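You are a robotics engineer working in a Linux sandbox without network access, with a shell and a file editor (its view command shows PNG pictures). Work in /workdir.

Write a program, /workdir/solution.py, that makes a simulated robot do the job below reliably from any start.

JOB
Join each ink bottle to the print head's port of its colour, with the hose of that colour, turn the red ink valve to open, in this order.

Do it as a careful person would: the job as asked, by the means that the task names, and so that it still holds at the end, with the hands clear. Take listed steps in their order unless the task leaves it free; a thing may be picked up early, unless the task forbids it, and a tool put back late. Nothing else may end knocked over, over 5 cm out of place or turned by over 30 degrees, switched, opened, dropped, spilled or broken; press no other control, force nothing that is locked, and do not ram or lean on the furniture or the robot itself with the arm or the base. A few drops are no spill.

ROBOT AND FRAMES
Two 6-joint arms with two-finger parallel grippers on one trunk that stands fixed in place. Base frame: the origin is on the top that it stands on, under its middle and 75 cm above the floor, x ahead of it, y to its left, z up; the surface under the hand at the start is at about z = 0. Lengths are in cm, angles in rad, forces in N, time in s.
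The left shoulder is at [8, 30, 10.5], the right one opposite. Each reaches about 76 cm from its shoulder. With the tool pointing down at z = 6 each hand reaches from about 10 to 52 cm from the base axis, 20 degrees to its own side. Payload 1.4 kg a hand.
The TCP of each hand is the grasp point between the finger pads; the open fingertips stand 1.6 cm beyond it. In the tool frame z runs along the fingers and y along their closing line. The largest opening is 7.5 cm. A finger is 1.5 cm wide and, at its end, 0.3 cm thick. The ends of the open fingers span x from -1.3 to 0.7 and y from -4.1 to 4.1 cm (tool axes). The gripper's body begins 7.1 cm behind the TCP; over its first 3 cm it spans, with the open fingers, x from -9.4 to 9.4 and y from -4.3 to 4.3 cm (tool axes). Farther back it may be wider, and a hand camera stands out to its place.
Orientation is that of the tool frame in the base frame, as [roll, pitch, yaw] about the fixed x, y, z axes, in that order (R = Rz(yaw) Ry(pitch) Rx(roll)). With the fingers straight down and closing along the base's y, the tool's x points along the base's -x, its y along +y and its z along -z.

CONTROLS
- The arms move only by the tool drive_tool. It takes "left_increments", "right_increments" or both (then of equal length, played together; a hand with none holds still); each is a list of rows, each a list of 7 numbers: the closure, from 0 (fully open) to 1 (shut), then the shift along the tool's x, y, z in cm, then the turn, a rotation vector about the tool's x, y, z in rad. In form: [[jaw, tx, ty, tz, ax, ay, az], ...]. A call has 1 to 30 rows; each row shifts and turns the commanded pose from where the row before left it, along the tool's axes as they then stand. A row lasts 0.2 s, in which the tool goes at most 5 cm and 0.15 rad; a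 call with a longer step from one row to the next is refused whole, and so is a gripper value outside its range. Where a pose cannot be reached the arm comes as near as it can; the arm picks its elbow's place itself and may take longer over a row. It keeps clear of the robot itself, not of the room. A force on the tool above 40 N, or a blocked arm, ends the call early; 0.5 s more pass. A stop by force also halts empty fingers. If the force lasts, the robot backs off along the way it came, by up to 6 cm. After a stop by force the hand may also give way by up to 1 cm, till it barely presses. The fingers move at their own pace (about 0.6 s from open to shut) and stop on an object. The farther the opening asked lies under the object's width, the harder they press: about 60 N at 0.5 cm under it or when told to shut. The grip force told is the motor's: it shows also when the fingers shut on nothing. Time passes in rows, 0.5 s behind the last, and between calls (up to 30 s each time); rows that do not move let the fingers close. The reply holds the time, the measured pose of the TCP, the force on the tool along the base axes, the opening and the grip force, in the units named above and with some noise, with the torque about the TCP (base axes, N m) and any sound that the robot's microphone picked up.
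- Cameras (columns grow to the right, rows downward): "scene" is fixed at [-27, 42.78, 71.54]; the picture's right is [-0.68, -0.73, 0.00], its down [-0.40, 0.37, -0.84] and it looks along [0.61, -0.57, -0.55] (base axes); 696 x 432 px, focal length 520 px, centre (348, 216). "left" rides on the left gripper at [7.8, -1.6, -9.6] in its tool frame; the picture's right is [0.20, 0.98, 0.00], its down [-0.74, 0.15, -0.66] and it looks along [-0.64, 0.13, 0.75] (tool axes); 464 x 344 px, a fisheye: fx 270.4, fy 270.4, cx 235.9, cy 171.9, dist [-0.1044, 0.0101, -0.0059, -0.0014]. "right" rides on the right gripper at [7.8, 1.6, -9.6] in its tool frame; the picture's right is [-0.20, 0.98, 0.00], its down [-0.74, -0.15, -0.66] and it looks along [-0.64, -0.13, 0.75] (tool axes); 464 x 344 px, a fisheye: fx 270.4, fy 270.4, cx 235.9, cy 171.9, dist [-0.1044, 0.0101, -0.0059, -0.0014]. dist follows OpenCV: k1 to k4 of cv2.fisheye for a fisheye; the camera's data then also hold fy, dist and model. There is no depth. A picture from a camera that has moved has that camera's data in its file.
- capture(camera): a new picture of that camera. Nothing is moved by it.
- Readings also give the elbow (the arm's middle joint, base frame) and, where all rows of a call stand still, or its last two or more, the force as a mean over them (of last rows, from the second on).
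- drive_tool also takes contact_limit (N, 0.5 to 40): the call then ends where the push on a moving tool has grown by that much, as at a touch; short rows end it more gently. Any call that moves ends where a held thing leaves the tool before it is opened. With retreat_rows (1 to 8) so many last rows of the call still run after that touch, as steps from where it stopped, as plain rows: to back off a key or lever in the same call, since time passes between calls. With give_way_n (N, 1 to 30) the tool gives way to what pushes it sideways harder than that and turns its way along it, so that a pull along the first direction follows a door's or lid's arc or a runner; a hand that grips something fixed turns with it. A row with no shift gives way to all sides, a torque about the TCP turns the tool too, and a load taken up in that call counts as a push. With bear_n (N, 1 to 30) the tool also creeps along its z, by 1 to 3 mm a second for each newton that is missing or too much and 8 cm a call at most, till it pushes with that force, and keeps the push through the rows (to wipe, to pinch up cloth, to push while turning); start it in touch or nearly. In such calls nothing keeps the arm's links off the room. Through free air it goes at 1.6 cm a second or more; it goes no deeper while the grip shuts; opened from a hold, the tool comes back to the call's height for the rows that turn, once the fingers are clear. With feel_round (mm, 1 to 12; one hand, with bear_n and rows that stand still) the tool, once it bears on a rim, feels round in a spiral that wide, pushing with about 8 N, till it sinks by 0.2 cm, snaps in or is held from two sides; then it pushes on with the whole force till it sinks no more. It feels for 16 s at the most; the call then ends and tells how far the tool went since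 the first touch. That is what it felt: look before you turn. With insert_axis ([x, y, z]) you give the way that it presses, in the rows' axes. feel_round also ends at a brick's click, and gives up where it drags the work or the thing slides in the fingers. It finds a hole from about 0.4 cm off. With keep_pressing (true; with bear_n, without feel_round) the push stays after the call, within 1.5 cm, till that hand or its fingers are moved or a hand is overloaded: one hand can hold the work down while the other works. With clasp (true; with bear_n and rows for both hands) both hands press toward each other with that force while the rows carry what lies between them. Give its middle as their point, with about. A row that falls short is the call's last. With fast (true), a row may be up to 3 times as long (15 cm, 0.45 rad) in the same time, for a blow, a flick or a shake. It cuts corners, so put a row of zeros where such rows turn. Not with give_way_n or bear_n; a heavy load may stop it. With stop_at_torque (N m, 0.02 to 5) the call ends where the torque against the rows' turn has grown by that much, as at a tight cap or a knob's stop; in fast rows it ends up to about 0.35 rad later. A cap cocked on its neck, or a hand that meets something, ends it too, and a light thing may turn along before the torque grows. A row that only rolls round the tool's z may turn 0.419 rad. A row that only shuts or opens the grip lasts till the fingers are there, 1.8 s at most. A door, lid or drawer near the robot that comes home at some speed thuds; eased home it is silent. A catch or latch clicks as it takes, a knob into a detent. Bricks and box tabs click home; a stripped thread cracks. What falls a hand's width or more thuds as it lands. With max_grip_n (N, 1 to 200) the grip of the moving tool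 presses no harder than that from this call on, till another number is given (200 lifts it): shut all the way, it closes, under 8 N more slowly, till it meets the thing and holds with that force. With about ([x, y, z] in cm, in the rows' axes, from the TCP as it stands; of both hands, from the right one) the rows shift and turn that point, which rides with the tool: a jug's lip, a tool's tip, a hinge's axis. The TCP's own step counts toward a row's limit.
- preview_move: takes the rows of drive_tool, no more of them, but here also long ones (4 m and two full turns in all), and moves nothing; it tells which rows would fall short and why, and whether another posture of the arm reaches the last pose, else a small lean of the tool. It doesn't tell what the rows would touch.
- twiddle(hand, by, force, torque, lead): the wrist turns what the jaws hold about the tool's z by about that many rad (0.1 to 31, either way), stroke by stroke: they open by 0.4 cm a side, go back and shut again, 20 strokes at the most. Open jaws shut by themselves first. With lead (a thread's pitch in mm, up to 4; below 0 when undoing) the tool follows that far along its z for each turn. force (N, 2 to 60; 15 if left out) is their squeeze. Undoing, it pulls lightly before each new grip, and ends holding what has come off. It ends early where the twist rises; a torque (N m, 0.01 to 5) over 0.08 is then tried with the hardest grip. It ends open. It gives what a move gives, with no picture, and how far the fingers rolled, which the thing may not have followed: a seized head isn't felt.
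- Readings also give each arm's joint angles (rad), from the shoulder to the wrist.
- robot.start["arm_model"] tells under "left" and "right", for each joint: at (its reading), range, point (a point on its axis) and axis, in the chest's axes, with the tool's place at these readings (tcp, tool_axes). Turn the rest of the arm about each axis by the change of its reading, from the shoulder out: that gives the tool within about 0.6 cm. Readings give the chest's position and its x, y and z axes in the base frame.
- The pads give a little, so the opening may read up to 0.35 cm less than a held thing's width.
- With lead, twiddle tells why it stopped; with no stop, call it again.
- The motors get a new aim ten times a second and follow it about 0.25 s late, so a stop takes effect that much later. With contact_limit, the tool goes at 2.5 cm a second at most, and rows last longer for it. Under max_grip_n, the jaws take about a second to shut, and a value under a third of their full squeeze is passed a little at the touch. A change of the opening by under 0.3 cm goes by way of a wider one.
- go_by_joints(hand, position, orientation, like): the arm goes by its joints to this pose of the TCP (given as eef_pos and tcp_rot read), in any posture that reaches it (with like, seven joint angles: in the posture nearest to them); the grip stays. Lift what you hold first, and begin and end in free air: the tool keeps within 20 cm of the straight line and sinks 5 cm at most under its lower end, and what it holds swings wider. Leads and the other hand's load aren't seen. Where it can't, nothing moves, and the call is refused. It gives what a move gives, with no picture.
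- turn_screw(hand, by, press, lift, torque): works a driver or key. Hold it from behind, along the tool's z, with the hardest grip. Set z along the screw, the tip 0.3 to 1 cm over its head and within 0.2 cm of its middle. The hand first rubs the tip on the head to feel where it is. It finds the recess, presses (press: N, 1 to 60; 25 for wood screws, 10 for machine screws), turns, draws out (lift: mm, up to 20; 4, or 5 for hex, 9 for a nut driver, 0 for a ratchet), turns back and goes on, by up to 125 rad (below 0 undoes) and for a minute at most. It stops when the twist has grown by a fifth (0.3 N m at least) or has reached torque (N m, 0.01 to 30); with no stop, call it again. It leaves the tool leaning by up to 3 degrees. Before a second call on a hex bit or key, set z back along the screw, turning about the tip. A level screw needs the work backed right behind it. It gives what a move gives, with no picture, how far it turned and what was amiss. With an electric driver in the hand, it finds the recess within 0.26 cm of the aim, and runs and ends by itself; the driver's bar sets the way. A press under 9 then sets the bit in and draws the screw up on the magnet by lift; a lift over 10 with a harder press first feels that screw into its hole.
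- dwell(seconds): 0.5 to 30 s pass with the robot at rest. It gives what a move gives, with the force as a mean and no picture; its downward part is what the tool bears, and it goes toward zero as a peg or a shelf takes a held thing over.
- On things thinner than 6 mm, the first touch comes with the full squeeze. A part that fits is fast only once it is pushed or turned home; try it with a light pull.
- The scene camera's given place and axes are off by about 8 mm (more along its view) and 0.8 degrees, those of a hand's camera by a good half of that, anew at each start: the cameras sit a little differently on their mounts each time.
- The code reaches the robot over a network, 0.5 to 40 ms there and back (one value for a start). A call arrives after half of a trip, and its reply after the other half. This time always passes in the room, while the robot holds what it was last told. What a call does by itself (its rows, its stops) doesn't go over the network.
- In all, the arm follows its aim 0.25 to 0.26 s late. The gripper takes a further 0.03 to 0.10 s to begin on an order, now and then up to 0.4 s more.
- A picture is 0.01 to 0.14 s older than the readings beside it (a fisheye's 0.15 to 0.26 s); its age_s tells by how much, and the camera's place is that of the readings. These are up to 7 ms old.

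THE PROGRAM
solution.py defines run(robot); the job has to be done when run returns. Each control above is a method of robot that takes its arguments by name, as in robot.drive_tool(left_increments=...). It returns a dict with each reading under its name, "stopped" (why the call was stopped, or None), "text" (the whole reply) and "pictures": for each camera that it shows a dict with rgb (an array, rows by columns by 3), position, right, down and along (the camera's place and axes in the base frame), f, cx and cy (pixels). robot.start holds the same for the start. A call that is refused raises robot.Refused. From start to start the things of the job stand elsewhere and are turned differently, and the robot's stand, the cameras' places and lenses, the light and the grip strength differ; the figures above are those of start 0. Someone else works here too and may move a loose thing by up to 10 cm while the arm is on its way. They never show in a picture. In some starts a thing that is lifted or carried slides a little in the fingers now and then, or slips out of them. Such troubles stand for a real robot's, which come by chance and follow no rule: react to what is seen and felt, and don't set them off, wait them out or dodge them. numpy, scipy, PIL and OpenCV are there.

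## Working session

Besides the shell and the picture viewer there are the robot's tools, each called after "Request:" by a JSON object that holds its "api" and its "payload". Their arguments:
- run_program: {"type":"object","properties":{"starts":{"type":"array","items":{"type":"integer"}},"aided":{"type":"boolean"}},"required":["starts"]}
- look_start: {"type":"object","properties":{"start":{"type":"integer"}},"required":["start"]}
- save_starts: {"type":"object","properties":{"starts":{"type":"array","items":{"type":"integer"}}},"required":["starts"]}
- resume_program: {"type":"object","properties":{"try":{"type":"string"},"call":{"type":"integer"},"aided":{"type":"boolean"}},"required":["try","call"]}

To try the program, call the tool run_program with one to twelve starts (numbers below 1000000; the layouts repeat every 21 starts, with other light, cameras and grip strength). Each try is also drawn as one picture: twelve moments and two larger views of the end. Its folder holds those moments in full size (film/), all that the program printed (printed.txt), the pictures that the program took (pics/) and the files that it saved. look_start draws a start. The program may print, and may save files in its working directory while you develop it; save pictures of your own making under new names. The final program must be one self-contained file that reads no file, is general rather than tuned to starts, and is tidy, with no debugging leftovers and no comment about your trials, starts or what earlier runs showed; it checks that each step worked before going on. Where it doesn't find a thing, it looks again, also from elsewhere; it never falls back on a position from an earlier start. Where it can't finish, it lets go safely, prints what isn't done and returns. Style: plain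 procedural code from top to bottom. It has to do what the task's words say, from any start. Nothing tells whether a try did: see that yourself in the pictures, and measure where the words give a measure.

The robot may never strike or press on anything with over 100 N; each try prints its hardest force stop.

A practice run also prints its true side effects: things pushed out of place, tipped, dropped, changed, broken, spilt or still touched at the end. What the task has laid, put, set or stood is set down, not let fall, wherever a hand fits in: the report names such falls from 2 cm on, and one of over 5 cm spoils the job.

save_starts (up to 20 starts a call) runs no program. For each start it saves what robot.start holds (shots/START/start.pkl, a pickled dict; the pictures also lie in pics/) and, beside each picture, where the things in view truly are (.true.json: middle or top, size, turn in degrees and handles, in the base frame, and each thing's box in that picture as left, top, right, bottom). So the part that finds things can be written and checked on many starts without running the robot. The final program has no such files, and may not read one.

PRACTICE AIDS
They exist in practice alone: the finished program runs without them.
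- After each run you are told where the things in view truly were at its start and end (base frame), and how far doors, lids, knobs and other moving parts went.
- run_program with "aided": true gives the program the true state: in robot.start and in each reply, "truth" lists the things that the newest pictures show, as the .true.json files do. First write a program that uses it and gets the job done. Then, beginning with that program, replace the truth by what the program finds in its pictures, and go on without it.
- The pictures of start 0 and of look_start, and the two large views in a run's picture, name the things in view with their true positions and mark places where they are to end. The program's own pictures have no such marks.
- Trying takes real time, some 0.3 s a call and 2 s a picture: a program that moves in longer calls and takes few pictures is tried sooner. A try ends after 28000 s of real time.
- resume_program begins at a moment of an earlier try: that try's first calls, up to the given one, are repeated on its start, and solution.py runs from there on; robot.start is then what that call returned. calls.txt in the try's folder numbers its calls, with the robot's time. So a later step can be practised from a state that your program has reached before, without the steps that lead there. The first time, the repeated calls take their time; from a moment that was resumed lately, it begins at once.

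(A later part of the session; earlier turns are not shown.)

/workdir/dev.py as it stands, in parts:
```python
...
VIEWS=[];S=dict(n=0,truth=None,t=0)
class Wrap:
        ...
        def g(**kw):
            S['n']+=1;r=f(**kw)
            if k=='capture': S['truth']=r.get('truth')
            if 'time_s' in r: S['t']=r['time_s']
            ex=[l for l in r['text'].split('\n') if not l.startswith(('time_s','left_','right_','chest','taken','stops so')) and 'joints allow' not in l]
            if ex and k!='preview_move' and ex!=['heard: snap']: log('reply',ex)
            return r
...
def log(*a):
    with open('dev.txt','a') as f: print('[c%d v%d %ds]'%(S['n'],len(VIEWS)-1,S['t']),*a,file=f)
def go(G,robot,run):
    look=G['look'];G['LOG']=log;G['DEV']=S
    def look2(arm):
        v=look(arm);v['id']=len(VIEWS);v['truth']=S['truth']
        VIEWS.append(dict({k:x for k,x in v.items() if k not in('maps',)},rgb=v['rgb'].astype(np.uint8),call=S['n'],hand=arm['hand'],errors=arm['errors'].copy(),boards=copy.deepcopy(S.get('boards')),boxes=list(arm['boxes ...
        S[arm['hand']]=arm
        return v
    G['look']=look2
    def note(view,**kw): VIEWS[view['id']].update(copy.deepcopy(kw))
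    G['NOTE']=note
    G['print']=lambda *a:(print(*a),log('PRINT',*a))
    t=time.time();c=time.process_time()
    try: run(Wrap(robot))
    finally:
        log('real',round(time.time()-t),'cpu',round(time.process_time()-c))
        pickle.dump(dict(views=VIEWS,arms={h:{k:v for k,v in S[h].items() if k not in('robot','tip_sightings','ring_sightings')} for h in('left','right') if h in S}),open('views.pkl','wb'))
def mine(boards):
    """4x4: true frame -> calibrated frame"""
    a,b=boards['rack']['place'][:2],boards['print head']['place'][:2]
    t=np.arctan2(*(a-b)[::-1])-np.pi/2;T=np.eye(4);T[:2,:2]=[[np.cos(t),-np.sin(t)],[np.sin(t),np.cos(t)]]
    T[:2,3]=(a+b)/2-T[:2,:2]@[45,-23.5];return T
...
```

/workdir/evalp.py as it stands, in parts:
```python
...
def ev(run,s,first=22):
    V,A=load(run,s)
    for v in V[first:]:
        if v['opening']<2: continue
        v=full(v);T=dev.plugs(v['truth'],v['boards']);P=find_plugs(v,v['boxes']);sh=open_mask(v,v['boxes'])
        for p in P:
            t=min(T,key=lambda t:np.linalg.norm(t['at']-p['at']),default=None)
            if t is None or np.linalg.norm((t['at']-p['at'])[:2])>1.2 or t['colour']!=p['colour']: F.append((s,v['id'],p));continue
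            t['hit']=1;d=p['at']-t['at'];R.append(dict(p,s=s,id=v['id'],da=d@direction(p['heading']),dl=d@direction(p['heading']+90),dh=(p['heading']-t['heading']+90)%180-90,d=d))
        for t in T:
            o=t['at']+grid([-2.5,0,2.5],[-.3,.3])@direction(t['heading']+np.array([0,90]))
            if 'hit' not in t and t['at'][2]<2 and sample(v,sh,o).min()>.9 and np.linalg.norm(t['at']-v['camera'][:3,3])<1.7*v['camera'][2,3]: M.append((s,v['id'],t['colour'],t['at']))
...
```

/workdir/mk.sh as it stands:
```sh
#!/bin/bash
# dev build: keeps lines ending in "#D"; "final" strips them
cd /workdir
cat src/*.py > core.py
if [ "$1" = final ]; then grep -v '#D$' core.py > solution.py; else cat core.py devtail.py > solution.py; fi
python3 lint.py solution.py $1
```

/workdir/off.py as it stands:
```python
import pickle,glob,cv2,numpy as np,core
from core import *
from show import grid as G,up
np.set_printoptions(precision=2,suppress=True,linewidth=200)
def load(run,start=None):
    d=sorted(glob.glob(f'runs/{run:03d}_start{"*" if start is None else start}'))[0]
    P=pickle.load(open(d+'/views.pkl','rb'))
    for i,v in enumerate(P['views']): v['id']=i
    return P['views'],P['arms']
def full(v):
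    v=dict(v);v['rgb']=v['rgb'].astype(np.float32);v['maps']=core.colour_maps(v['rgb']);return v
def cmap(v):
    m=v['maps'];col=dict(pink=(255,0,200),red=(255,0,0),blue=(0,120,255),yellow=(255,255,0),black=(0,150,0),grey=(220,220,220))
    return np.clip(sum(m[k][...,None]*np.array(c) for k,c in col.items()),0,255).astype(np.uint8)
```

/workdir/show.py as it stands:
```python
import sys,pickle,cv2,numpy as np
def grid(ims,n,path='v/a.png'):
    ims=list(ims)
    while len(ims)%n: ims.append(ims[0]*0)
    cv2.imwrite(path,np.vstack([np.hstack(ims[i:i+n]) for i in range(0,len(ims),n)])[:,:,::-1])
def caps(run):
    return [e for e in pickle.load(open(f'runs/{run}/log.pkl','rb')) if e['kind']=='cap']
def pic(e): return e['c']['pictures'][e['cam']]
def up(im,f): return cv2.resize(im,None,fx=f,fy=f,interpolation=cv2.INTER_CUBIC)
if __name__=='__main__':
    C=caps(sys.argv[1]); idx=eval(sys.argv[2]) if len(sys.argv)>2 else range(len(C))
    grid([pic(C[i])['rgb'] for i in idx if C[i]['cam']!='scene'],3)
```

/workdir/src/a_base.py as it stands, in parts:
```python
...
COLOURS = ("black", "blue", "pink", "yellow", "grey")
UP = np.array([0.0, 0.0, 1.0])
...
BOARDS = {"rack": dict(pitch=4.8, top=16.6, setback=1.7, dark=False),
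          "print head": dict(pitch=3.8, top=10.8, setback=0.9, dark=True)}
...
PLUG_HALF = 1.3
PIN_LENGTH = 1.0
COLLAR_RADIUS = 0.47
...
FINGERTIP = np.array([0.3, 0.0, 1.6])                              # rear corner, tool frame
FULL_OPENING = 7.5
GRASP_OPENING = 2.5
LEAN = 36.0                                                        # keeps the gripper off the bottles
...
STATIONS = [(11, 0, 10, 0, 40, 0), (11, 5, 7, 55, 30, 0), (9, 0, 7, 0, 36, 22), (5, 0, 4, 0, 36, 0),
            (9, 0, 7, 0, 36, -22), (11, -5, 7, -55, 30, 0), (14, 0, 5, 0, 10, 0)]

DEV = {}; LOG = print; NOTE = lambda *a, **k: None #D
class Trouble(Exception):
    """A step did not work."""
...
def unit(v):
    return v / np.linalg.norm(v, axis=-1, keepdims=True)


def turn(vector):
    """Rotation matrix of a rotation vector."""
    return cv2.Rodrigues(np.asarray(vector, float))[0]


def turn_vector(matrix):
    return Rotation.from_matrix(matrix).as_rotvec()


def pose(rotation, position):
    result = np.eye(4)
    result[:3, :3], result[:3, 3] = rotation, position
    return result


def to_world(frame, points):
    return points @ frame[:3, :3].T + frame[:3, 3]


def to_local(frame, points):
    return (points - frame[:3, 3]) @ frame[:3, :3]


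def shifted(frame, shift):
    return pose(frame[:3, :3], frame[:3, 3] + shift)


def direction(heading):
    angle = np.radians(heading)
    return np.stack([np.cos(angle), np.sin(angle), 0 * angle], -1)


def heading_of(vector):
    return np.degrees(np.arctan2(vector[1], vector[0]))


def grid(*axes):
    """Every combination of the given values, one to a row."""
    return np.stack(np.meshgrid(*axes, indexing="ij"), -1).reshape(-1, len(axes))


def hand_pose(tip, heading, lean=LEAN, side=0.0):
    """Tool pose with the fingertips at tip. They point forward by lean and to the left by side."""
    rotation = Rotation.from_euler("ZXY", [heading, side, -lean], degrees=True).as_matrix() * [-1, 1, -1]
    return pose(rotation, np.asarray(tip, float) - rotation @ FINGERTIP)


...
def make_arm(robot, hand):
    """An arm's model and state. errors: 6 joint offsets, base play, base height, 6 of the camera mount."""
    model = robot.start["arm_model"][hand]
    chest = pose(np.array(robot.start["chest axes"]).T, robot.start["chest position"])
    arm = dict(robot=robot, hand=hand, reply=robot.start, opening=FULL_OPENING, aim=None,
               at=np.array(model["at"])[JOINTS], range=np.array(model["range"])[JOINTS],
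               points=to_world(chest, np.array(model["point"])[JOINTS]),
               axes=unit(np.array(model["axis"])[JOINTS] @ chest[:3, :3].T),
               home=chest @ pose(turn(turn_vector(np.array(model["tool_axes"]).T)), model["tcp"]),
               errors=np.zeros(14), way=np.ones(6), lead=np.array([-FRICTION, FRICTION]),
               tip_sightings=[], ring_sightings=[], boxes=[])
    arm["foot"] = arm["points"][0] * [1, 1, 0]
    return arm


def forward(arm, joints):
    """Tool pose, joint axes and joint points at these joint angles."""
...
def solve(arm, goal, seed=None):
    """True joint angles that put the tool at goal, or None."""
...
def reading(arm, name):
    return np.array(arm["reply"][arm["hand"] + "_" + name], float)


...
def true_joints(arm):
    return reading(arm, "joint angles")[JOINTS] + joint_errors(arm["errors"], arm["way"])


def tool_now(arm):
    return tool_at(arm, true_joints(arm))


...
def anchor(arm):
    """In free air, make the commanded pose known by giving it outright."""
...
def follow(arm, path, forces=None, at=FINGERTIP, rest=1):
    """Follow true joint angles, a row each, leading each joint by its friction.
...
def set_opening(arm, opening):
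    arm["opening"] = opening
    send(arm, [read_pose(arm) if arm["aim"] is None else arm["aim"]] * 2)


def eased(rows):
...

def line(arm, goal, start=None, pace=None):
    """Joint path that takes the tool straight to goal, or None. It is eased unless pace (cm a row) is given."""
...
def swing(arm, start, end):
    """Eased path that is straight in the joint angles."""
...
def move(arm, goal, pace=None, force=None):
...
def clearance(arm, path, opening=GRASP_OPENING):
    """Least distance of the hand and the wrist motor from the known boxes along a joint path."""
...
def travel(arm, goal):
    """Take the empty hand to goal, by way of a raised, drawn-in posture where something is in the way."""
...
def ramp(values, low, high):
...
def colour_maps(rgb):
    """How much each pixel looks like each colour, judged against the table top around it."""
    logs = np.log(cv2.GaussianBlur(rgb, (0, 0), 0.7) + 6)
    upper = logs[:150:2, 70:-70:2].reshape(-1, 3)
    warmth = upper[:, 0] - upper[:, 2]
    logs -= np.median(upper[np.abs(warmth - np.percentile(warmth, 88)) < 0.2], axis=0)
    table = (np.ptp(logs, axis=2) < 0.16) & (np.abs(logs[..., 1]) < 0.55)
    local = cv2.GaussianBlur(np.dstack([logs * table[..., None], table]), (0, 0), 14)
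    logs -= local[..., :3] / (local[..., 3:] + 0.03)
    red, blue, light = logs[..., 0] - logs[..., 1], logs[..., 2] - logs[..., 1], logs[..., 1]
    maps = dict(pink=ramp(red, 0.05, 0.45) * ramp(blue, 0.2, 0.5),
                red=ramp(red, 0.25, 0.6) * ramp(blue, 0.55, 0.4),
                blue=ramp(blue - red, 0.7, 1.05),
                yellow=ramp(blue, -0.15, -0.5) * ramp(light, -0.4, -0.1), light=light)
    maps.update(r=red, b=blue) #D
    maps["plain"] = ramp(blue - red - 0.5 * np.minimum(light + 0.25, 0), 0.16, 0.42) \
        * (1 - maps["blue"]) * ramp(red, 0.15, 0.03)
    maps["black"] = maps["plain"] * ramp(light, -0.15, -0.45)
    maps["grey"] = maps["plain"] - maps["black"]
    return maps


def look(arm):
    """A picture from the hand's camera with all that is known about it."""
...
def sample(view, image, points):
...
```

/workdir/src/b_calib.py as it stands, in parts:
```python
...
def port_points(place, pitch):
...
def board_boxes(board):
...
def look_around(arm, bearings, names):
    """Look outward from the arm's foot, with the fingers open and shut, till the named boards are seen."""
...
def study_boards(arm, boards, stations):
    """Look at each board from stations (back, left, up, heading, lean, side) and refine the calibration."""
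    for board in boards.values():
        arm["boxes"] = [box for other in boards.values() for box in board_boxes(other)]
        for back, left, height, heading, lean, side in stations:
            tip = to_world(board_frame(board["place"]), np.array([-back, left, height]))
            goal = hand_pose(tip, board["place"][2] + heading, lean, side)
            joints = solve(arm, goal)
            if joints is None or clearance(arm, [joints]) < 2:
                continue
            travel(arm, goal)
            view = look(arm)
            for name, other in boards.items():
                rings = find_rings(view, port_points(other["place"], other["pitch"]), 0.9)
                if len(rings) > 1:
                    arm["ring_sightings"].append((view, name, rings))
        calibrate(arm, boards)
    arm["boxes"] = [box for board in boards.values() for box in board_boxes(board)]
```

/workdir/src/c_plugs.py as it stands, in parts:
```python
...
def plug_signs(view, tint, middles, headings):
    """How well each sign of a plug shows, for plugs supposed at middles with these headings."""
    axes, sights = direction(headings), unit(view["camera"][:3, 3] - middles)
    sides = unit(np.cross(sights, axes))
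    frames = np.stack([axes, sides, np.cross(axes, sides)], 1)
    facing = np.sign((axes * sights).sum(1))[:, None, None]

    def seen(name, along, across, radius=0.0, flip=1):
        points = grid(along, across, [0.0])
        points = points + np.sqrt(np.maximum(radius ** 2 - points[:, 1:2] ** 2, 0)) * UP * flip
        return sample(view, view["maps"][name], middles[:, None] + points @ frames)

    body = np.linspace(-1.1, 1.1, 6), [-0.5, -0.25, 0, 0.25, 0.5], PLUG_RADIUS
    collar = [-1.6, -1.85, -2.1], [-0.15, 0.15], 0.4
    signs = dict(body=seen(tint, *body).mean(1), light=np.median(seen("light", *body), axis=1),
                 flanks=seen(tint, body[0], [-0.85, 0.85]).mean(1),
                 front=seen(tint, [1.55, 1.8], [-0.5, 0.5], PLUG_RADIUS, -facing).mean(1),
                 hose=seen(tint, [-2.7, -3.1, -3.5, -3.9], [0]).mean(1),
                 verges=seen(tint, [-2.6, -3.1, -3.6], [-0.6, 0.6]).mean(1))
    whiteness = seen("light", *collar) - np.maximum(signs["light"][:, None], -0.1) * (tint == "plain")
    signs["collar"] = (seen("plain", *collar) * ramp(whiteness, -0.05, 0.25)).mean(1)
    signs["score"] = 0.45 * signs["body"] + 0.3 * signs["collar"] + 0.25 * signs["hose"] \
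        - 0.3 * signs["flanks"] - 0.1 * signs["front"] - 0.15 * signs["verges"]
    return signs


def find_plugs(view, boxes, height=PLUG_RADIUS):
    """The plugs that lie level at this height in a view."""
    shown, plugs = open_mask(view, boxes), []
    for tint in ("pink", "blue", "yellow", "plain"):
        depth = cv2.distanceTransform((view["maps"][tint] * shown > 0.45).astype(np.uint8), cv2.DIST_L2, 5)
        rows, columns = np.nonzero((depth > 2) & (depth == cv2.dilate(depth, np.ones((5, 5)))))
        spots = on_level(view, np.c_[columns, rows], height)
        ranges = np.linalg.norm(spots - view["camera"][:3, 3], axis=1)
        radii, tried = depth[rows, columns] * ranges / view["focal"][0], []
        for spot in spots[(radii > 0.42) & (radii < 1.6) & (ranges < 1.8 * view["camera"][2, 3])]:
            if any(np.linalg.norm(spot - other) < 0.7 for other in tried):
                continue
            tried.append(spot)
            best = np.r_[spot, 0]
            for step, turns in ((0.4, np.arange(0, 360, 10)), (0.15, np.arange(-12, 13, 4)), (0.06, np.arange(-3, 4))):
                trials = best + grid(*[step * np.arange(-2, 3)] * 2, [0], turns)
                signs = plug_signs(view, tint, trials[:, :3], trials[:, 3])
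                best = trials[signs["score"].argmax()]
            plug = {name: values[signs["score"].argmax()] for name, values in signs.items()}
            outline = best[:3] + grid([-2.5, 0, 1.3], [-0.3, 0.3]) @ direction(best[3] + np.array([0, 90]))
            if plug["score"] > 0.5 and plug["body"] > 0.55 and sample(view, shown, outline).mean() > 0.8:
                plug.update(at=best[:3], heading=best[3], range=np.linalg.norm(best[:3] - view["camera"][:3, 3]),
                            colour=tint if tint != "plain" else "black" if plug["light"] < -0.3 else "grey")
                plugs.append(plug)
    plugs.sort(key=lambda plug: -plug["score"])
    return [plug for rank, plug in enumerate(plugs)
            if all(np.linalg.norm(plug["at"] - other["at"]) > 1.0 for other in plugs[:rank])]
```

View /workdir/v/a.png

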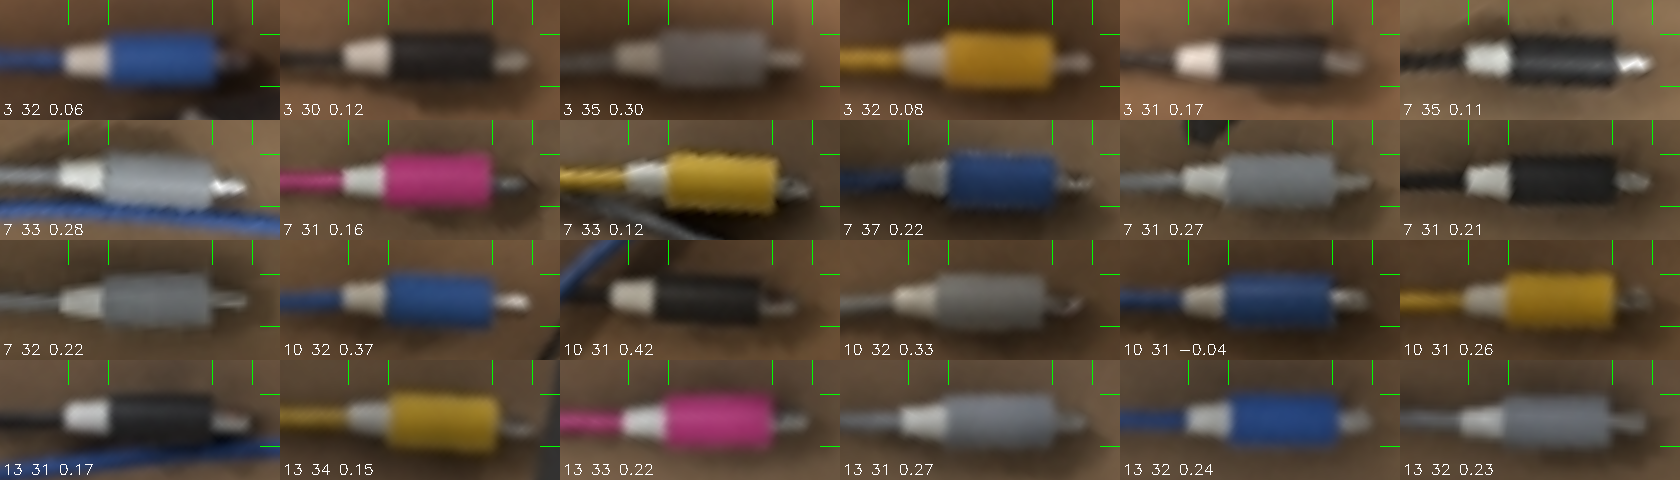

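```bash
cd /workdir && cat > t1.py <<'EOF'
from off import *
import dev
ims=[]
for s,i in ((3,36),(3,23),(10,36),(13,34),(13,21),(13,37)):
    V,A=load(15,s);v=full(V[i]);T=dev.mine(v['boards']);c=to_world(T,np.array([43,10.5,3.5]))
    e=unit(c-v['camera'][:3,3]);r=unit(np.cross(e,UP));d=np.cross(e,r);g=np.arange(-6,6,.03)
    im=sample(v,v['rgb'],c+g[None,:,None]*r+g[:,None,None]*d).astype(np.uint8)
    cv2.putText(im,str(np.round(v['camera'][:3,3]-c)),(2,20),0,.6,(255,255,255));ims.append(im)
print([t for t in v['truth'] if 'valve' in t['name']])
G(ims,3)
arm=A['right'];arm['errors']*=0
for lean,side in ((0,0),(0,-10),(10,-10),(0,-20),(20,0),(-10,0),(20,-10)):
    print(lean,side,[None if q is None else (round(q[5],2),round(q[2],2),round(clearance(arm,[q],3),1)) for h in (180,170,160,150,120,90,80) for q in [solve(arm,hand_pose([43,10.5,4.2],h,lean,side))]].__repr__().replace('np.float64',''))
EOF
python3 t1.py
```

```text
[{'name': 'red ink valve', 'centre': [42.7, 10.5, 4.6], 'handles': [[42.6, 10.5, 5.0]], 'moves': 'turns', 'axis': [0.0, 0.0, -1.0], 'pivot': [43.0, 10.5, 3.5], 'now': 0.0, 'shut_open': [0.0, 90.0]}]
0 0 [None, None, None, None, None, None, None]
0 -10 [None, None, ((-1.89), (0.62), (-1.1)), ((-1.71), (0.48), (-2.2)), None, None, None]
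10 -10 [None, None, None, None, None, None, None]
0 -20 [None, None, ((-1.9), (1.14), (-1.8)), ((-1.71), (1.11), (-1.9)), ((-1.16), (0.78), (1.2)), None, None]
20 0 [None, None, None, None, None, None, None]
-10 0 [None, None, None, None, None, None, None]
20 -10 [None, None, None, None, ((-1.27), (0.54), (-2.2)), ((-0.73), (0.68), (2.7)), ((-0.56), (0.65), (2.3))]
```

View /workdir/v/a.png

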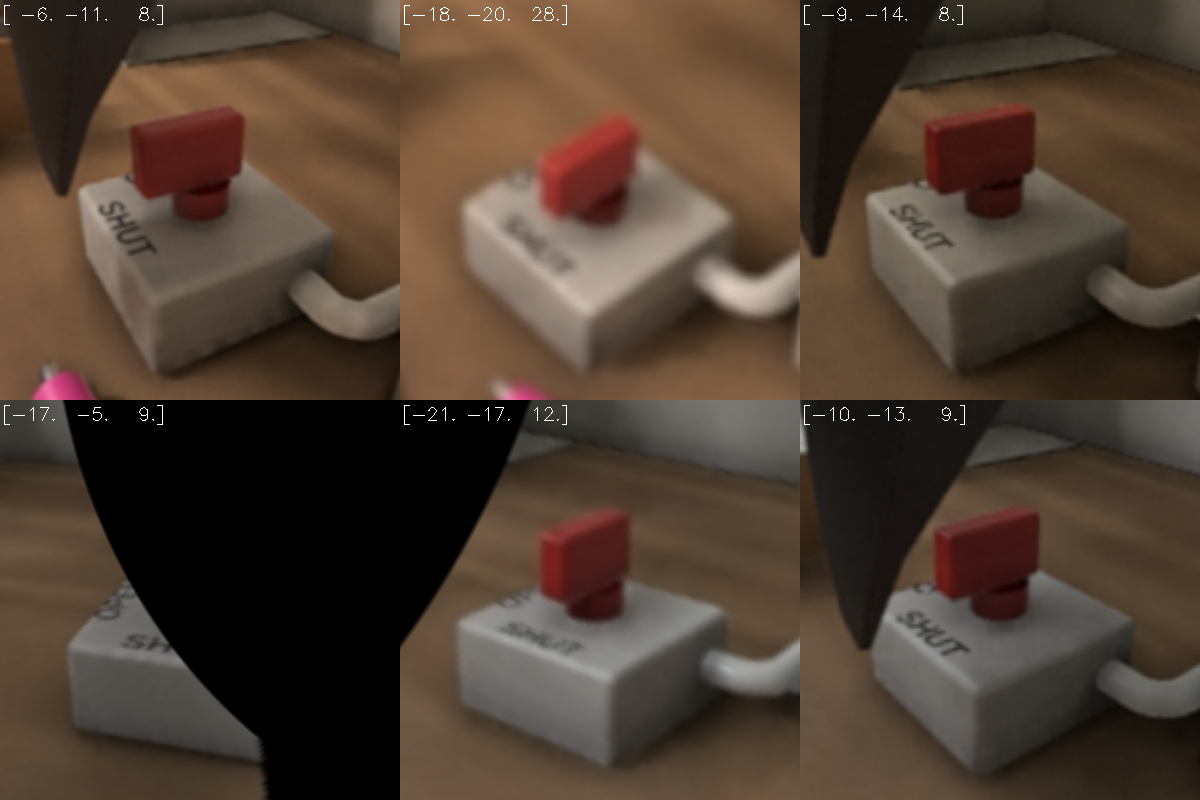

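```bash
cd /workdir
python3 - <<'EOF'
s=open('src/a_base.py').read()
s=s.replace('''    maps["plain"] = ramp(blue - red - 0.5 * np.minimum(light + 0.25, 0), 0.16, 0.42) \\
        * (1 - maps["blue"]) * ramp(red, 0.15, 0.03)
''','''    maps["cool"] = ramp(blue - red - 0.5 * np.minimum(light + 0.25, 0), 0.18, 0.42) \\
        * (1 - maps["blue"]) * ramp(red, 0.15, 0.03)
    maps["plain"] = maps["cool"] * (1 - cv2.dilate(ramp(blue - red, 0.7, 0.9), np.ones((5, 5))))
''').replace('''    maps["grey"] = maps["plain"] - maps["black"]
''','''    maps["grey"] = maps["plain"] - maps["black"]
    maps["any"] = np.minimum(maps["pink"] + maps["blue"] + maps["yellow"] + maps["cool"], 1)
''')
s=s.replace('PIN_LENGTH = 1.0','PIN_LENGTH = 0.9')
s=s.replace('''tip_sightings=[], ring_sightings=[], boxes=[])
    arm["foot"] = arm["points"][0] * [1, 1, 0]
''','''tip_sightings=[], ring_sightings=[])
    arm["foot"] = arm["points"][0] * [1, 1, 0]
    arm["boxes"] = [block(np.zeros(3), 6.5, 6.5, 4), block(np.zeros(3), 4.5, 4.5, 60)]
    for foot in arm["foot"] * [[1, 1, 1], [1, -1, 1]]:
        arm["boxes"] += [block(foot, 4.5, 11, 1), block(foot, 4.5, 4.5, 12)]
''')
s=s.replace('''def hand_pose(''','''def block(foot, half_x, half_y, height):
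    """A box is a frame with its lowest and its highest corner in that frame."""
    return pose(np.eye(3), foot), np.array([-half_x, -half_y, 0]), np.array([half_x, half_y, height])


def hand_pose(''')
open('src/a_base.py','w').write(s)
s=open('src/b_calib.py').read()
s=s.replace('''    for board in boards.values():
        arm["boxes"] = [box for other in boards.values() for box in board_boxes(other)]
''','''    fixed = arm["boxes"]
    for board in boards.values():
        arm["boxes"] = fixed + [box for other in boards.values() for box in board_boxes(other)]
''').replace('''    arm["boxes"] = [box for board in''','''    arm["boxes"] = fixed + [box for board in''')
open('src/b_calib.py','w').write(s)
s=open('src/c_plugs.py').read()
s=s.replace('''np.maximum(signs["light"][:, None], -0.1) * (tint == "plain")
    signs["collar"] = (seen("plain", *collar) * ramp(whiteness, -0.05, 0.25)).mean(1)''','''np.maximum(signs["light"][:, None], 0) * (tint == "plain")
    signs["collar"] = (seen("cool", *collar) * ramp(whiteness, 0.05, 0.3)).mean(1)
    signs["light"] -= 0.5 * seen("light", *collar).mean(1)''')
s=s.replace('plug["light"] < -0.3','plug["light"] < -0.45')
s=s.replace('''plug["score"] > 0.5 and plug["body"] > 0.55 and''','''plug["score"] > 0.6 and plug["body"] > 0.55 and''')
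s=s.replace('''                plugs.append(plug)
''','''                beside = best[:3] + grid(np.linspace(-1, 1, 6), [-1.5, -1.25, -1, 1, 1.25, 1.5]) @ axes - 0.3 * UP
                plug["crowding"] = sample(view, view["maps"]["any"] * shown, beside).mean()
                plugs.append(plug)
''').replace('''            outline = best[:3] + grid([-2.5, 0, 1.3], [-0.3, 0.3]) @ direction(best[3] + np.array([0, 90]))
''','''            axes = direction(best[3] + np.array([0, 90]))
            outline = best[:3] + grid([-2.5, 0, 1.3], [-0.3, 0.3]) @ axes
''')
s=s.replace('''    plugs.sort(key=lambda plug: -plug["score"])
    return [plug for rank, plug in enumerate(plugs)
            if all(np.linalg.norm(plug["at"] - other["at"]) > 1.0 for other in plugs[:rank])]
''','''    return distinct(plugs)


def distinct(plugs):
    """The best sighting of each plug, best first."""
    kept = []
    for plug in sorted(plugs, key=lambda plug: 0.004 * plug["range"] - plug["score"]):
        spine = [other["at"] - back * direction(other["heading"]) for other in kept for back in (0, 1, 2)]
        twins = [other["at"] for other in kept if other["colour"] == plug["colour"]]
        if all(np.linalg.norm(plug["at"] - point) > gap for points, gap in ((spine, 0.9), (twins, 4)) for point in points):
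            kept.append(plug)
    return kept


def survey(arm, bearings):
    """Views straight down on the table, on an arc round the arm's foot."""
    arm["opening"], views = FULL_OPENING, []
    now = heading_of(tool_now(arm)[:3, 3] - arm["foot"])
    for bearing in sorted(bearings, reverse=now > np.mean(bearings)):
        travel(arm, hand_pose(arm["foot"] + 30 * direction(bearing) + 18 * UP, bearing - 90, -25, 20))
        views.append(look(arm))
    return views
''')
open('src/c_plugs.py','w').write(s)
EOF
cat > src/d_hand.py <<'EOF'
# ---------------------------------------------------------------- picking a plug up

def in_reach(arm, path):
    """Whether the robot would let the arm take these joint angles, one after the other."""
    rows, last = [], arm["aim"]
    for joints in path:
        aim = forward(arm, joints - arm["errors"][:6])[0]
        rows.append(np.r_[0.5, to_local(last, aim[:3, 3]), turn_vector(last[:3, :3].T @ aim[:3, :3])].tolist())
        last = aim
    return "fall short" not in arm["robot"].preview_move(**{arm["hand"] + "_increments": rows})["text"]


def plan_grasp(arm, plug):
    """The least awkward way to set the fingers round a plug, or None."""
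    tip = (plug["at"] - 0.4 * direction(plug["heading"])) * [1, 1, 0]
    for cost, (side, lean) in enumerate([(0, LEAN), (10, LEAN), (-10, LEAN), (20, LEAN), (-20, LEAN), (28, LEAN), (-28, LEAN)]):
        goal = hand_pose(tip + 1.3 * abs(np.sin(np.radians(side))) * UP, plug["heading"], lean, side)
        lift = np.cross(direction(plug["heading"]), goal[:3, 1])
        path = [solve(arm, shifted(goal, height * lift)) for height in (0, 4)]
        if all(joints is not None for joints in path) and clearance(arm, path) > 0.3:
            return dict(goal=goal, lift=lift, cost=cost, side=side)
    return None


def pick_up(arm, plug):
    arm["opening"] = GRASP_OPENING
    for _ in range(3):
        grasp = plan_grasp(arm, plug)
        if grasp is None:
            raise Trouble("a plug cannot be reached")
        travel(arm, shifted(grasp["goal"], 4 * grasp["lift"]))
        view = look(arm)
        found = [other for other in find_plugs(view, arm["boxes"]) if other["colour"] == plug["colour"]]
        if not found:
            raise Trouble("a plug was not where it had been seen")
        moved, plug = np.linalg.norm(found[0]["at"] - plug["at"]), found[0]
        LOG('close look', plug['colour'], plug['at'], plug['heading'], 'score %.2f crowd %.2f moved %.2f' % (plug['score'], plug['crowding'], moved), 'side', grasp['side']) #D
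        if moved < 1.2:
            break
    grasp = plan_grasp(arm, plug) or grasp
    path = line(arm, shifted(grasp["goal"], 1.3 * grasp["lift"]), pace=0.6)
    path += line(arm, shifted(grasp["goal"], -0.3 * grasp["lift"]), path[-1], pace=0.25)
    follow(arm, path, [np.zeros(3)] * len(path), rest=2)
    LOG('down', to_local(pose(turn(np.radians(plug['heading']) * UP), plug['at'] * [1, 1, 0]), to_world(tool_now(arm), FINGERTIP)), reading(arm, 'ft_force')) #D
    look(arm) #D
    set_opening(arm, 0.0)
    tool = tool_now(arm)
    LOG('shut', to_local(pose(turn(np.radians(plug['heading']) * UP), plug['at'] * [1, 1, 0]), to_world(tool_now(arm), FINGERTIP)), reading(arm, 'grip_width')) #D
    axis = unit(direction(plug["heading"]) @ tool[:3, :3] * [1, 0, 1])
    held = dict(colour=plug["colour"], middle=to_local(tool, plug["at"]) * [1, 0, 1], axis=axis)
    move(arm, shifted(grasp["goal"], 6 * grasp["lift"]))
    return held


# ---------------------------------------------------------------- plugging in

def holding_pose(held, pin, heading):
    """Tool pose that holds the plug level with the end of its pin at pin."""
    rotation = hand_pose(pin, heading, np.degrees(np.arcsin(held["axis"][2])))[:3, :3]
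    return pose(rotation, pin - rotation @ pin_of(held))


def pin_of(held):
    return held["middle"] + (PLUG_HALF + PIN_LENGTH) * held["axis"]


def run_up(arm, goal, inward):
    """Come to goal from behind with every joint sliding one way, so that friction acts the same each time."""
    end = solve(arm, goal, true_joints(arm))
    stroke = end - solve(arm, shifted(goal, -2 * inward), end)
    start = end - np.sign(stroke) * np.maximum(np.abs(stroke), 0.028)
    follow(arm, swing(arm, true_joints(arm), start) + [start] + [start + (end - start) * part for part in eased(8)])


def push_in(arm, held, port, heading):
    inward = direction(heading)
    aim = port - 0.35 * inward
    for _ in range(5):
        run_up(arm, holding_pose(held, aim, heading), inward)
        miss = to_world(tool_now(arm), pin_of(held)) - aim
        LOG('run-up', miss, np.degrees(tool_now(arm)[:3, :3] @ held['axis'] - inward)[1:]) #D
        if np.linalg.norm(np.cross(miss, inward)) < 0.1:
            break
    TRUTH(arm, held, look(arm)) #D
    steps = [(-0.25, 0), (-0.15, 0), (-0.05, 0), (0.05, 0), (0.15, 0), (0.25, 0), (0.3, 2), (0.35, 5), (0.4, 8), (0.5, 11), (0.6, 14), (0.7, 17), (0.8, 19)]
    path = [solve(arm, holding_pose(held, port + depth * inward, heading), true_joints(arm)) for depth, _ in steps]
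    follow(arm, path, [force * inward for _, force in steps], pin_of(held), rest=3)
    snapped = "snap" in arm["reply"]["text"]
    LOG('pushed', to_world(tool_now(arm), pin_of(held)) - port, reading(arm, 'ft_force'), 'SNAP' if snapped else 'no snap') #D
    follow(arm, [true_joints(arm)] * 3, [force * inward for force in (10, 4, 0)], pin_of(held))
    return snapped


def let_go(arm):
    set_opening(arm, GRASP_OPENING)
    tool = tool_now(arm)
    move(arm, shifted(tool, 3 * UP - 2.5 * unit(tool[:3, 2] * [1, 1, 0])))


EOF
cat >> dev.py <<'EOF'
def truth_held(G,arm,held,view):
    tool=view['tool'];c=G['to_world'](tool,held['middle']);a=tool[:3,:3]@held['axis']
    P=[p for p in plugs(view['truth'],S['boards']) if np.linalg.norm(p['at']-c)<3 and p['colour']==held['colour']]
    VIEWS[view['id']]['held']=copy.deepcopy({k:held[k] for k in('colour','middle','axis')})
    if P: log('  truth-mine',P[0]['at']+.1*a-c,'tilt',P[0]['tilt'],'mine %.1f'%np.degrees(np.arcsin(a[2])),'dh %.1f'%((P[0]['heading']-G['heading_of'](a)+90)%180-90))
EOF
sed -i "s/    G\['NOTE'\]=note/    G['NOTE']=note;G['TRUTH']=lambda *a:truth_held(G,*a)/" dev.py
sed -i 's/^DEV = {}; LOG = print; NOTE = /DEV = {}; LOG = print; TRUTH = NOTE = /' src/a_base.py
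cat > src/z_run.py <<'EOF'
def run(robot):
    arm = make_arm(robot, "right")
    anchor(arm)
    boards = DEV['boards'] = look_around(arm, [-35, -10, 15, 40], BOARDS)
    study_boards(arm, boards, STATIONS)
    for name, bearings in (("print head", [-20, -45, -70]), ("rack", [65, 40, 15])):
        board = boards[name]
        todo = list(COLOURS)
        for _ in range(5):
            plugs = distinct([p for v in survey(arm, bearings) for p in find_plugs(v, arm['boxes'])])
            plugs = [p for p in plugs if (p['at'][1] > -25) == (name == 'rack') and p['at'][0] > 4]
            plugs = [next(p for p in plugs if p['colour'] == c) for c in todo if any(p['colour'] == c for p in plugs)]
            plugs = [p for p in plugs if plan_grasp(arm, p)]
            if not plugs: break
            plug = min(plugs, key=lambda p: np.linalg.norm(p['at'][:2] - board['place'][:2]) + 50 * p['crowding'])
            todo.remove(plug['colour'])
            held = pick_up(arm, plug)
            TRUTH(arm, held, look(arm))
            port = port_points(board['place'], board['pitch'])[board['colours'].index(plug['colour'])]
            heading = board['place'][2]
            move(arm, holding_pose(held, port - 5 * direction(heading) + 2.5 * UP, heading))
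            TRUTH(arm, held, look(arm))
            push_in(arm, held, port, heading)
            let_go(arm)
            look(arm)
EOF
./mk.sh; sed -i "s/P=find_plugs(v,v\['boxes'\])/P=[p for p in find_plugs(v,v['boxes']) if p['at'][0]>4 and p['at'][1]<21]/" evalp.py; python3 evalp.py
```

```text
black 20 score [0.66 0.91 1.  ] body [0.74 0.95 1.  ] collar [0.36 0.99 1.  ] hose [0.   0.99 1.  ] light [-1.3  -0.89 -0.7 ] da [-0.45  0.21  0.9 ] dl [-0.24  0.08  0.32] dh [-1.92  0.08  2.7 ]
blue 25 score [0.71 0.97 1.  ] body [0.85 0.97 1.  ] collar [0.48 0.98 1.  ] hose [0.25 0.99 1.  ] light [-0.48 -0.42 -0.3 ] da [-0.17  0.23  0.82] dl [-0.48  0.04  0.4 ] dh [-6.01 -0.92  1.99]
pink 17 score [0.92 0.99 1.  ] body [0.96 1.   1.  ] collar [0.89 1.   1.  ] hose [0.99 1.   1.  ] light [-0.78 -0.68 -0.47] da [-0.24  0.16  0.43] dl [-0.1   0.04  0.26] dh [-2.3  -0.01  0.99]
yellow 28 score [0.64 0.85 0.99] body [0.6  0.96 1.  ] collar [0.3  0.8  0.98] hose [0.6  0.94 1.  ] light [-0.    0.16  0.23] da [-0.2   0.25  0.62] dl [-0.63 -0.06  0.64] dh [-18.92  -2.15   4.14]
grey 28 score [0.72 0.91 0.99] body [0.75 0.97 1.  ] collar [0.66 0.97 1.  ] hose [0.78 1.   1.  ] light [-0.28 -0.07  0.02] da [-0.03  0.27  0.59] dl [-0.34 -0.03  0.36] dh [-2.92 -0.01  2.08]
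FALSE 3 36 grey [41.34 14.47  0.65] score 0.68 body 0.91 collar 1.00 hose 0.72 flanks 0.50 light -0.12
FALSE 3 36 black [42.87  7.51  0.65] score 0.65 body 0.72 collar 0.91 hose 1.00 flanks 0.34 light -0.62
FALSE 7 23 grey [38.53  9.26  0.65] score 0.62 body 0.75 collar 1.00 hose 1.00 flanks 0.39 light -0.05
FALSE 10 23 grey [41.76 13.74  0.65] score 0.62 body 0.79 collar 0.89 hose 0.89 flanks 0.43 light 0.01
FALSE 10 24 grey [ 25.91 -19.24   0.65] score 0.65 body 0.65 collar 0.50 hose 1.00 flanks 0.13 light -0.12
FALSE 13 23 grey [ 28.91 -14.36   0.65] score 0.68 body 0.62 collar 0.74 hose 1.00 flanks 0.12 light -0.32
FALSE 13 23 grey [ 21.33 -53.56   0.65] score 0.74 body 0.69 collar 0.99 hose 1.00 flanks 0.06 light -0.13
FALSE 13 24 black [ 27.84 -18.13   0.65] score 0.66 body 0.87 collar 0.44 hose 0.97 flanks 0.11 light -0.59
FALSE 13 34 grey [40.91 13.83  0.65] score 0.67 body 0.89 collar 0.99 hose 0.98 flanks 0.43 light -0.07
FALSE 13 37 black [42.84  7.75  0.65] score 0.68 body 0.93 collar 0.90 hose 1.00 flanks 0.50 light -0.94
MISS []
```

Request:
{"api": "run_program", "payload": {"starts": [1,4], "aided": true}}

```text
start 1: the program crashed; ended at 103 s after 63 calls; force stops 0; side effects: ink pink hose head is still touched; picture: runs/016_start1/film.png
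truly, at the start (base frame, cm): yellow ink hose middle [16.8, -21.8, 0.3]; yellow hose plug middle [16.1, 5.9, 0.6], turned -179.0 degrees; yellow hose plug middle [17.8, -49.4, 0.6], turned 2.0 degrees; grey ink hose middle [25.8, -30.4, 0.3]; grey hose plug middle [24.4, -2.7, 0.6], turned -178.0 degrees; grey hose plug middle [27.3, -58.0, 0.6], turned 4.0 degrees; blue ink hose middle [20.8, -15.3, 0.3]; blue hose plug middle [20.7, 12.3, 0.6], turned 180.0 degrees; blue hose plug middle [21.0, -43.0, 0.6], turned 1.0 degrees; black ink hose middle [31.1, -18.1, 0.3]; black hose plug middle [31.3, 9.5, 0.6], turned 1.0 degrees; black hose plug middle [30.4, -45.7, 0.6], turned -180.0 degrees; pink ink hose middle [31.6, -19.1, 0.4]; pink hose plug middle [27.2, 8.2, 0.6], turned 11.0 degrees; pink hose plug middle [35.3, -46.5, 0.6], turned -172.0 degrees; red ink valve middle [42.7, 10.5, 4.6], turned to 0.0 degrees (shut 0.0, open 90.0)
truly, at the end (base frame, cm): yellow ink hose middle [16.8, -21.8, 0.3]; yellow hose plug middle [16.1, 5.9, 0.6], turned -179.0 degrees; yellow hose plug middle [17.8, -49.4, 0.6], turned 2.0 degrees; grey ink hose middle [25.8, -30.4, 0.3]; grey hose plug middle [24.4, -2.7, 0.6], turned -178.0 degrees; grey hose plug middle [27.3, -58.0, 0.6], turned 4.0 degrees; blue ink hose middle [20.8, -15.3, 0.3]; blue hose plug middle [20.7, 12.3, 0.6], turned 180.0 degrees; blue hose plug middle [21.0, -43.0, 0.6], turned 1.0 degrees; black ink hose middle [31.1, -18.1, 0.3]; black hose plug middle [31.6, 9.5, 0.7], turned 3.0 degrees; black hose plug middle [30.7, -45.7, 0.7], turned 178.0 degrees; pink ink hose middle [30.5, -12.8, 0.9]; pink hose plug middle [26.5, 13.5, 0.7], turned 17.0 degrees; pink hose plug middle [43.7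, -30.9, 4.0], turned -103.0 degrees; red ink valve middle [42.7, 10.5, 4.6], turned to 0.0 degrees (shut 0.0, open 90.0)
truly, parts that move: red ink valve turns from 0 (shut) to 90 (open) degrees: 0 at the start, 0 to 0 on the way, 0 at the end
Traceback (most recent call last):
  File "solution.py", line 781, in run
    dev.go(globals(), robot, _run)
    ~~~~~~^^^^^^^^^^^^^^^^^^^^^^^^
  File "/workdir/dev.py", line 30, in go
    try: run(Wrap(robot))
         ~~~^^^^^^^^^^^^^
  File "solution.py", line 771, in run
    push_in(arm, held, port, heading)
    ~~~~~~~^^^^^^^^^^^^^^^^^^^^^^^^^^
  File "solution.py", line 736, in push_in
    follow(arm, path, [force * inward for _, force in steps], pin_of(held), rest=3)
    ~~~~~~^^^^^^^^^^^^^^^^^^^^^^^^^^^^^^^^^^^^^^^^^^^^^^^^^^^^^^^^^^^^^^^^^^^^^^^^^
  File "solution.py", line 225, in follow
    send(arm, aims + aims[-1:] * rest)
    ~~~~^^^^^^^^^^^^^^^^^^^^^^^^^^^^^^
  File "solution.py", line 195, in send
    raise Trouble(arm["reply"]["stopped"] or "a pose was out of reach")
<run_path>.Trouble: stopped in row 16 (right hand): the arm was blocked; the commanded pose is now the measured one

start 4: the program crashed; ended at 85 s after 53 calls; force stops 0; side effects: none; picture: runs/016_start4/film.png
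truly, at the start (base frame, cm): yellow ink hose middle [21.4, -16.2, 0.3]; yellow hose plug middle [22.8, 10.7, 0.6], turned -167.0 degrees; yellow hose plug middle [17.4, -43.3, 0.6], turned -1.0 degrees; grey ink hose middle [23.3, -21.8, 0.4]; grey hose plug middle [17.4, 4.7, 0.6], turned -157.0 degrees; grey hose plug middle [22.3, -49.1, 0.6], turned -8.0 degrees; blue ink hose middle [36.1, -30.5, 0.3]; blue hose plug middle [39.7, -3.2, 0.6], turned 178.0 degrees; blue hose plug middle [31.9, -57.8, 0.6], turned -6.0 degrees; black ink hose middle [29.6, -19.6, 0.3]; black hose plug middle [27.9, 8.1, 0.7], turned 161.0 degrees; black hose plug middle [31.3, -47.2, 0.7], turned 9.0 degrees; pink ink hose middle [36.3, -19.9, 0.4]; pink hose plug middle [36.3, 7.5, 0.6], turned -8.0 degrees; pink hose plug middle [41.2, -47.0, 0.6], turned -168.0 degrees; red ink valve middle [42.7, 10.5, 4.6], turned to 0.0 degrees (shut 0.0, open 90.0)
truly, at the end (base frame, cm): yellow ink hose middle [21.4, -16.2, 0.3]; yellow hose plug middle [22.8, 10.7, 0.6], turned -167.0 degrees; yellow hose plug middle [17.4, -43.3, 0.6], turned -1.0 degrees; grey ink hose middle [23.3, -21.8, 0.4]; grey hose plug middle [17.4, 4.7, 0.6], turned -157.0 degrees; grey hose plug middle [22.3, -49.1, 0.6], turned -8.0 degrees; blue ink hose middle [36.1, -30.5, 0.3]; blue hose plug middle [39.7, -3.2, 0.6], turned 178.0 degrees; blue hose plug middle [31.9, -57.8, 0.6], turned -6.0 degrees; black ink hose middle [29.6, -19.6, 0.3]; black hose plug middle [27.9, 8.1, 0.7], turned 161.0 degrees; black hose plug middle [31.3, -47.2, 0.7], turned 9.0 degrees; pink ink hose middle [36.3, -19.9, 0.4]; pink hose plug middle [36.3, 7.5, 0.6], turned -8.0 degrees; pink hose plug middle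 [41.2, -47.0, 0.6], turned -168.0 degrees; red ink valve middle [42.7, 10.5, 4.6], turned to 0.0 degrees (shut 0.0, open 90.0)
truly, parts that move: red ink valve turns from 0 (shut) to 90 (open) degrees: 0 at the start, 0 to 0 on the way, 0 at the end
Traceback (most recent call last):
  File "solution.py", line 781, in run
    dev.go(globals(), robot, _run)
    ~~~~~~^^^^^^^^^^^^^^^^^^^^^^^^
  File "/workdir/dev.py", line 30, in go
    try: run(Wrap(robot))
         ~~~^^^^^^^^^^^^^
  File "solution.py", line 765, in run
    held = pick_up(arm, plug)
  File "solution.py", line 684, in pick_up
    raise Trouble("a plug was not where it had been seen")
<run_path>.Trouble: a plug was not where it had been seen
```

```bash
cd /workdir && tail -n +3 runs/016*/dev.txt | cut -c1-150
```

```text
==> runs/016_start1/dev.txt <==
[c45 v21 66s] cal [-0.    0.44 -0.12  0.85 -0.16  1.16  0.16] [-0.01 -0.02  0.39  0.67] [ 44.62 -38.4    0.05  44.6   -8.39  -0.19] tips [-0.84 -0.18 
[c53 v25 84s] close look pink [ 34.91 -46.46   0.65] 277.0 score 1.00 crowd 0.00 moved 0.03 side 0
[c54 v25 87s] down [-0.47 -0.05  0.06] [-0.4  0.3  4.8]
[c56 v26 89s] shut [-0.4   0.08  0.08] 1.16
[c58 v27 90s]   truth-mine [-0.08 -0.06 -0.09] tilt 89 mine -1.0 dh 6.9
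[c60 v28 95s]   truth-mine [-0.07 -0.03 -0.01] tilt 91 mine 0.3 dh -7.1
[c61 v28 99s] run-up [-0.06 -0.05 -0.01] [-0.43 -0.37]
[c62 v29 99s]   truth-mine [ 0.01  0.04 -0.01] tilt 90 mine -0.4 dh -1.6
[c63 v29 103s] reply ['heard: snap', 'stopped in row 16 (right hand): the arm was blocked; the commanded pose is now the measured one']
[c63 v29 103s] real 153 cpu 6

==> runs/016_start4/dev.txt <==
[c45 v21 67s] cal [ 0.    0.82  0.36 -0.18 -0.16 -1.8   0.16] [ 0.54 -0.08 -0.27 -0.6 ] [ 44.84 -38.57   0.02  44.87  -8.55  -0.16] tips [-1.18  0.05 
[c53 v25 84s] real 107 cpu 7
```

```bash
cd /workdir && cat > t1.py <<'EOF'
from off import *
V,A=load(16,1);W,_=load(16,4)
a=np.hstack([W[25]['rgb'],cmap(full(W[25])),V[25]['rgb'],V[29]['rgb']])
b=np.hstack([up(V[i]['rgb'][70:186,180:296],4) for i in(26,27,28,29)])
G([np.vstack([a,b])],1)
print(find_plugs(full(W[25]),W[25]['boxes']))
EOF
python3 t1.py | cut -c1-600; tail -3 runs/016_start1/calls.txt | cut -c1-300
```

```text
[]
61 99.1 s drive_tool
62 99.1 s capture
63 103.4 s drive_tool
```

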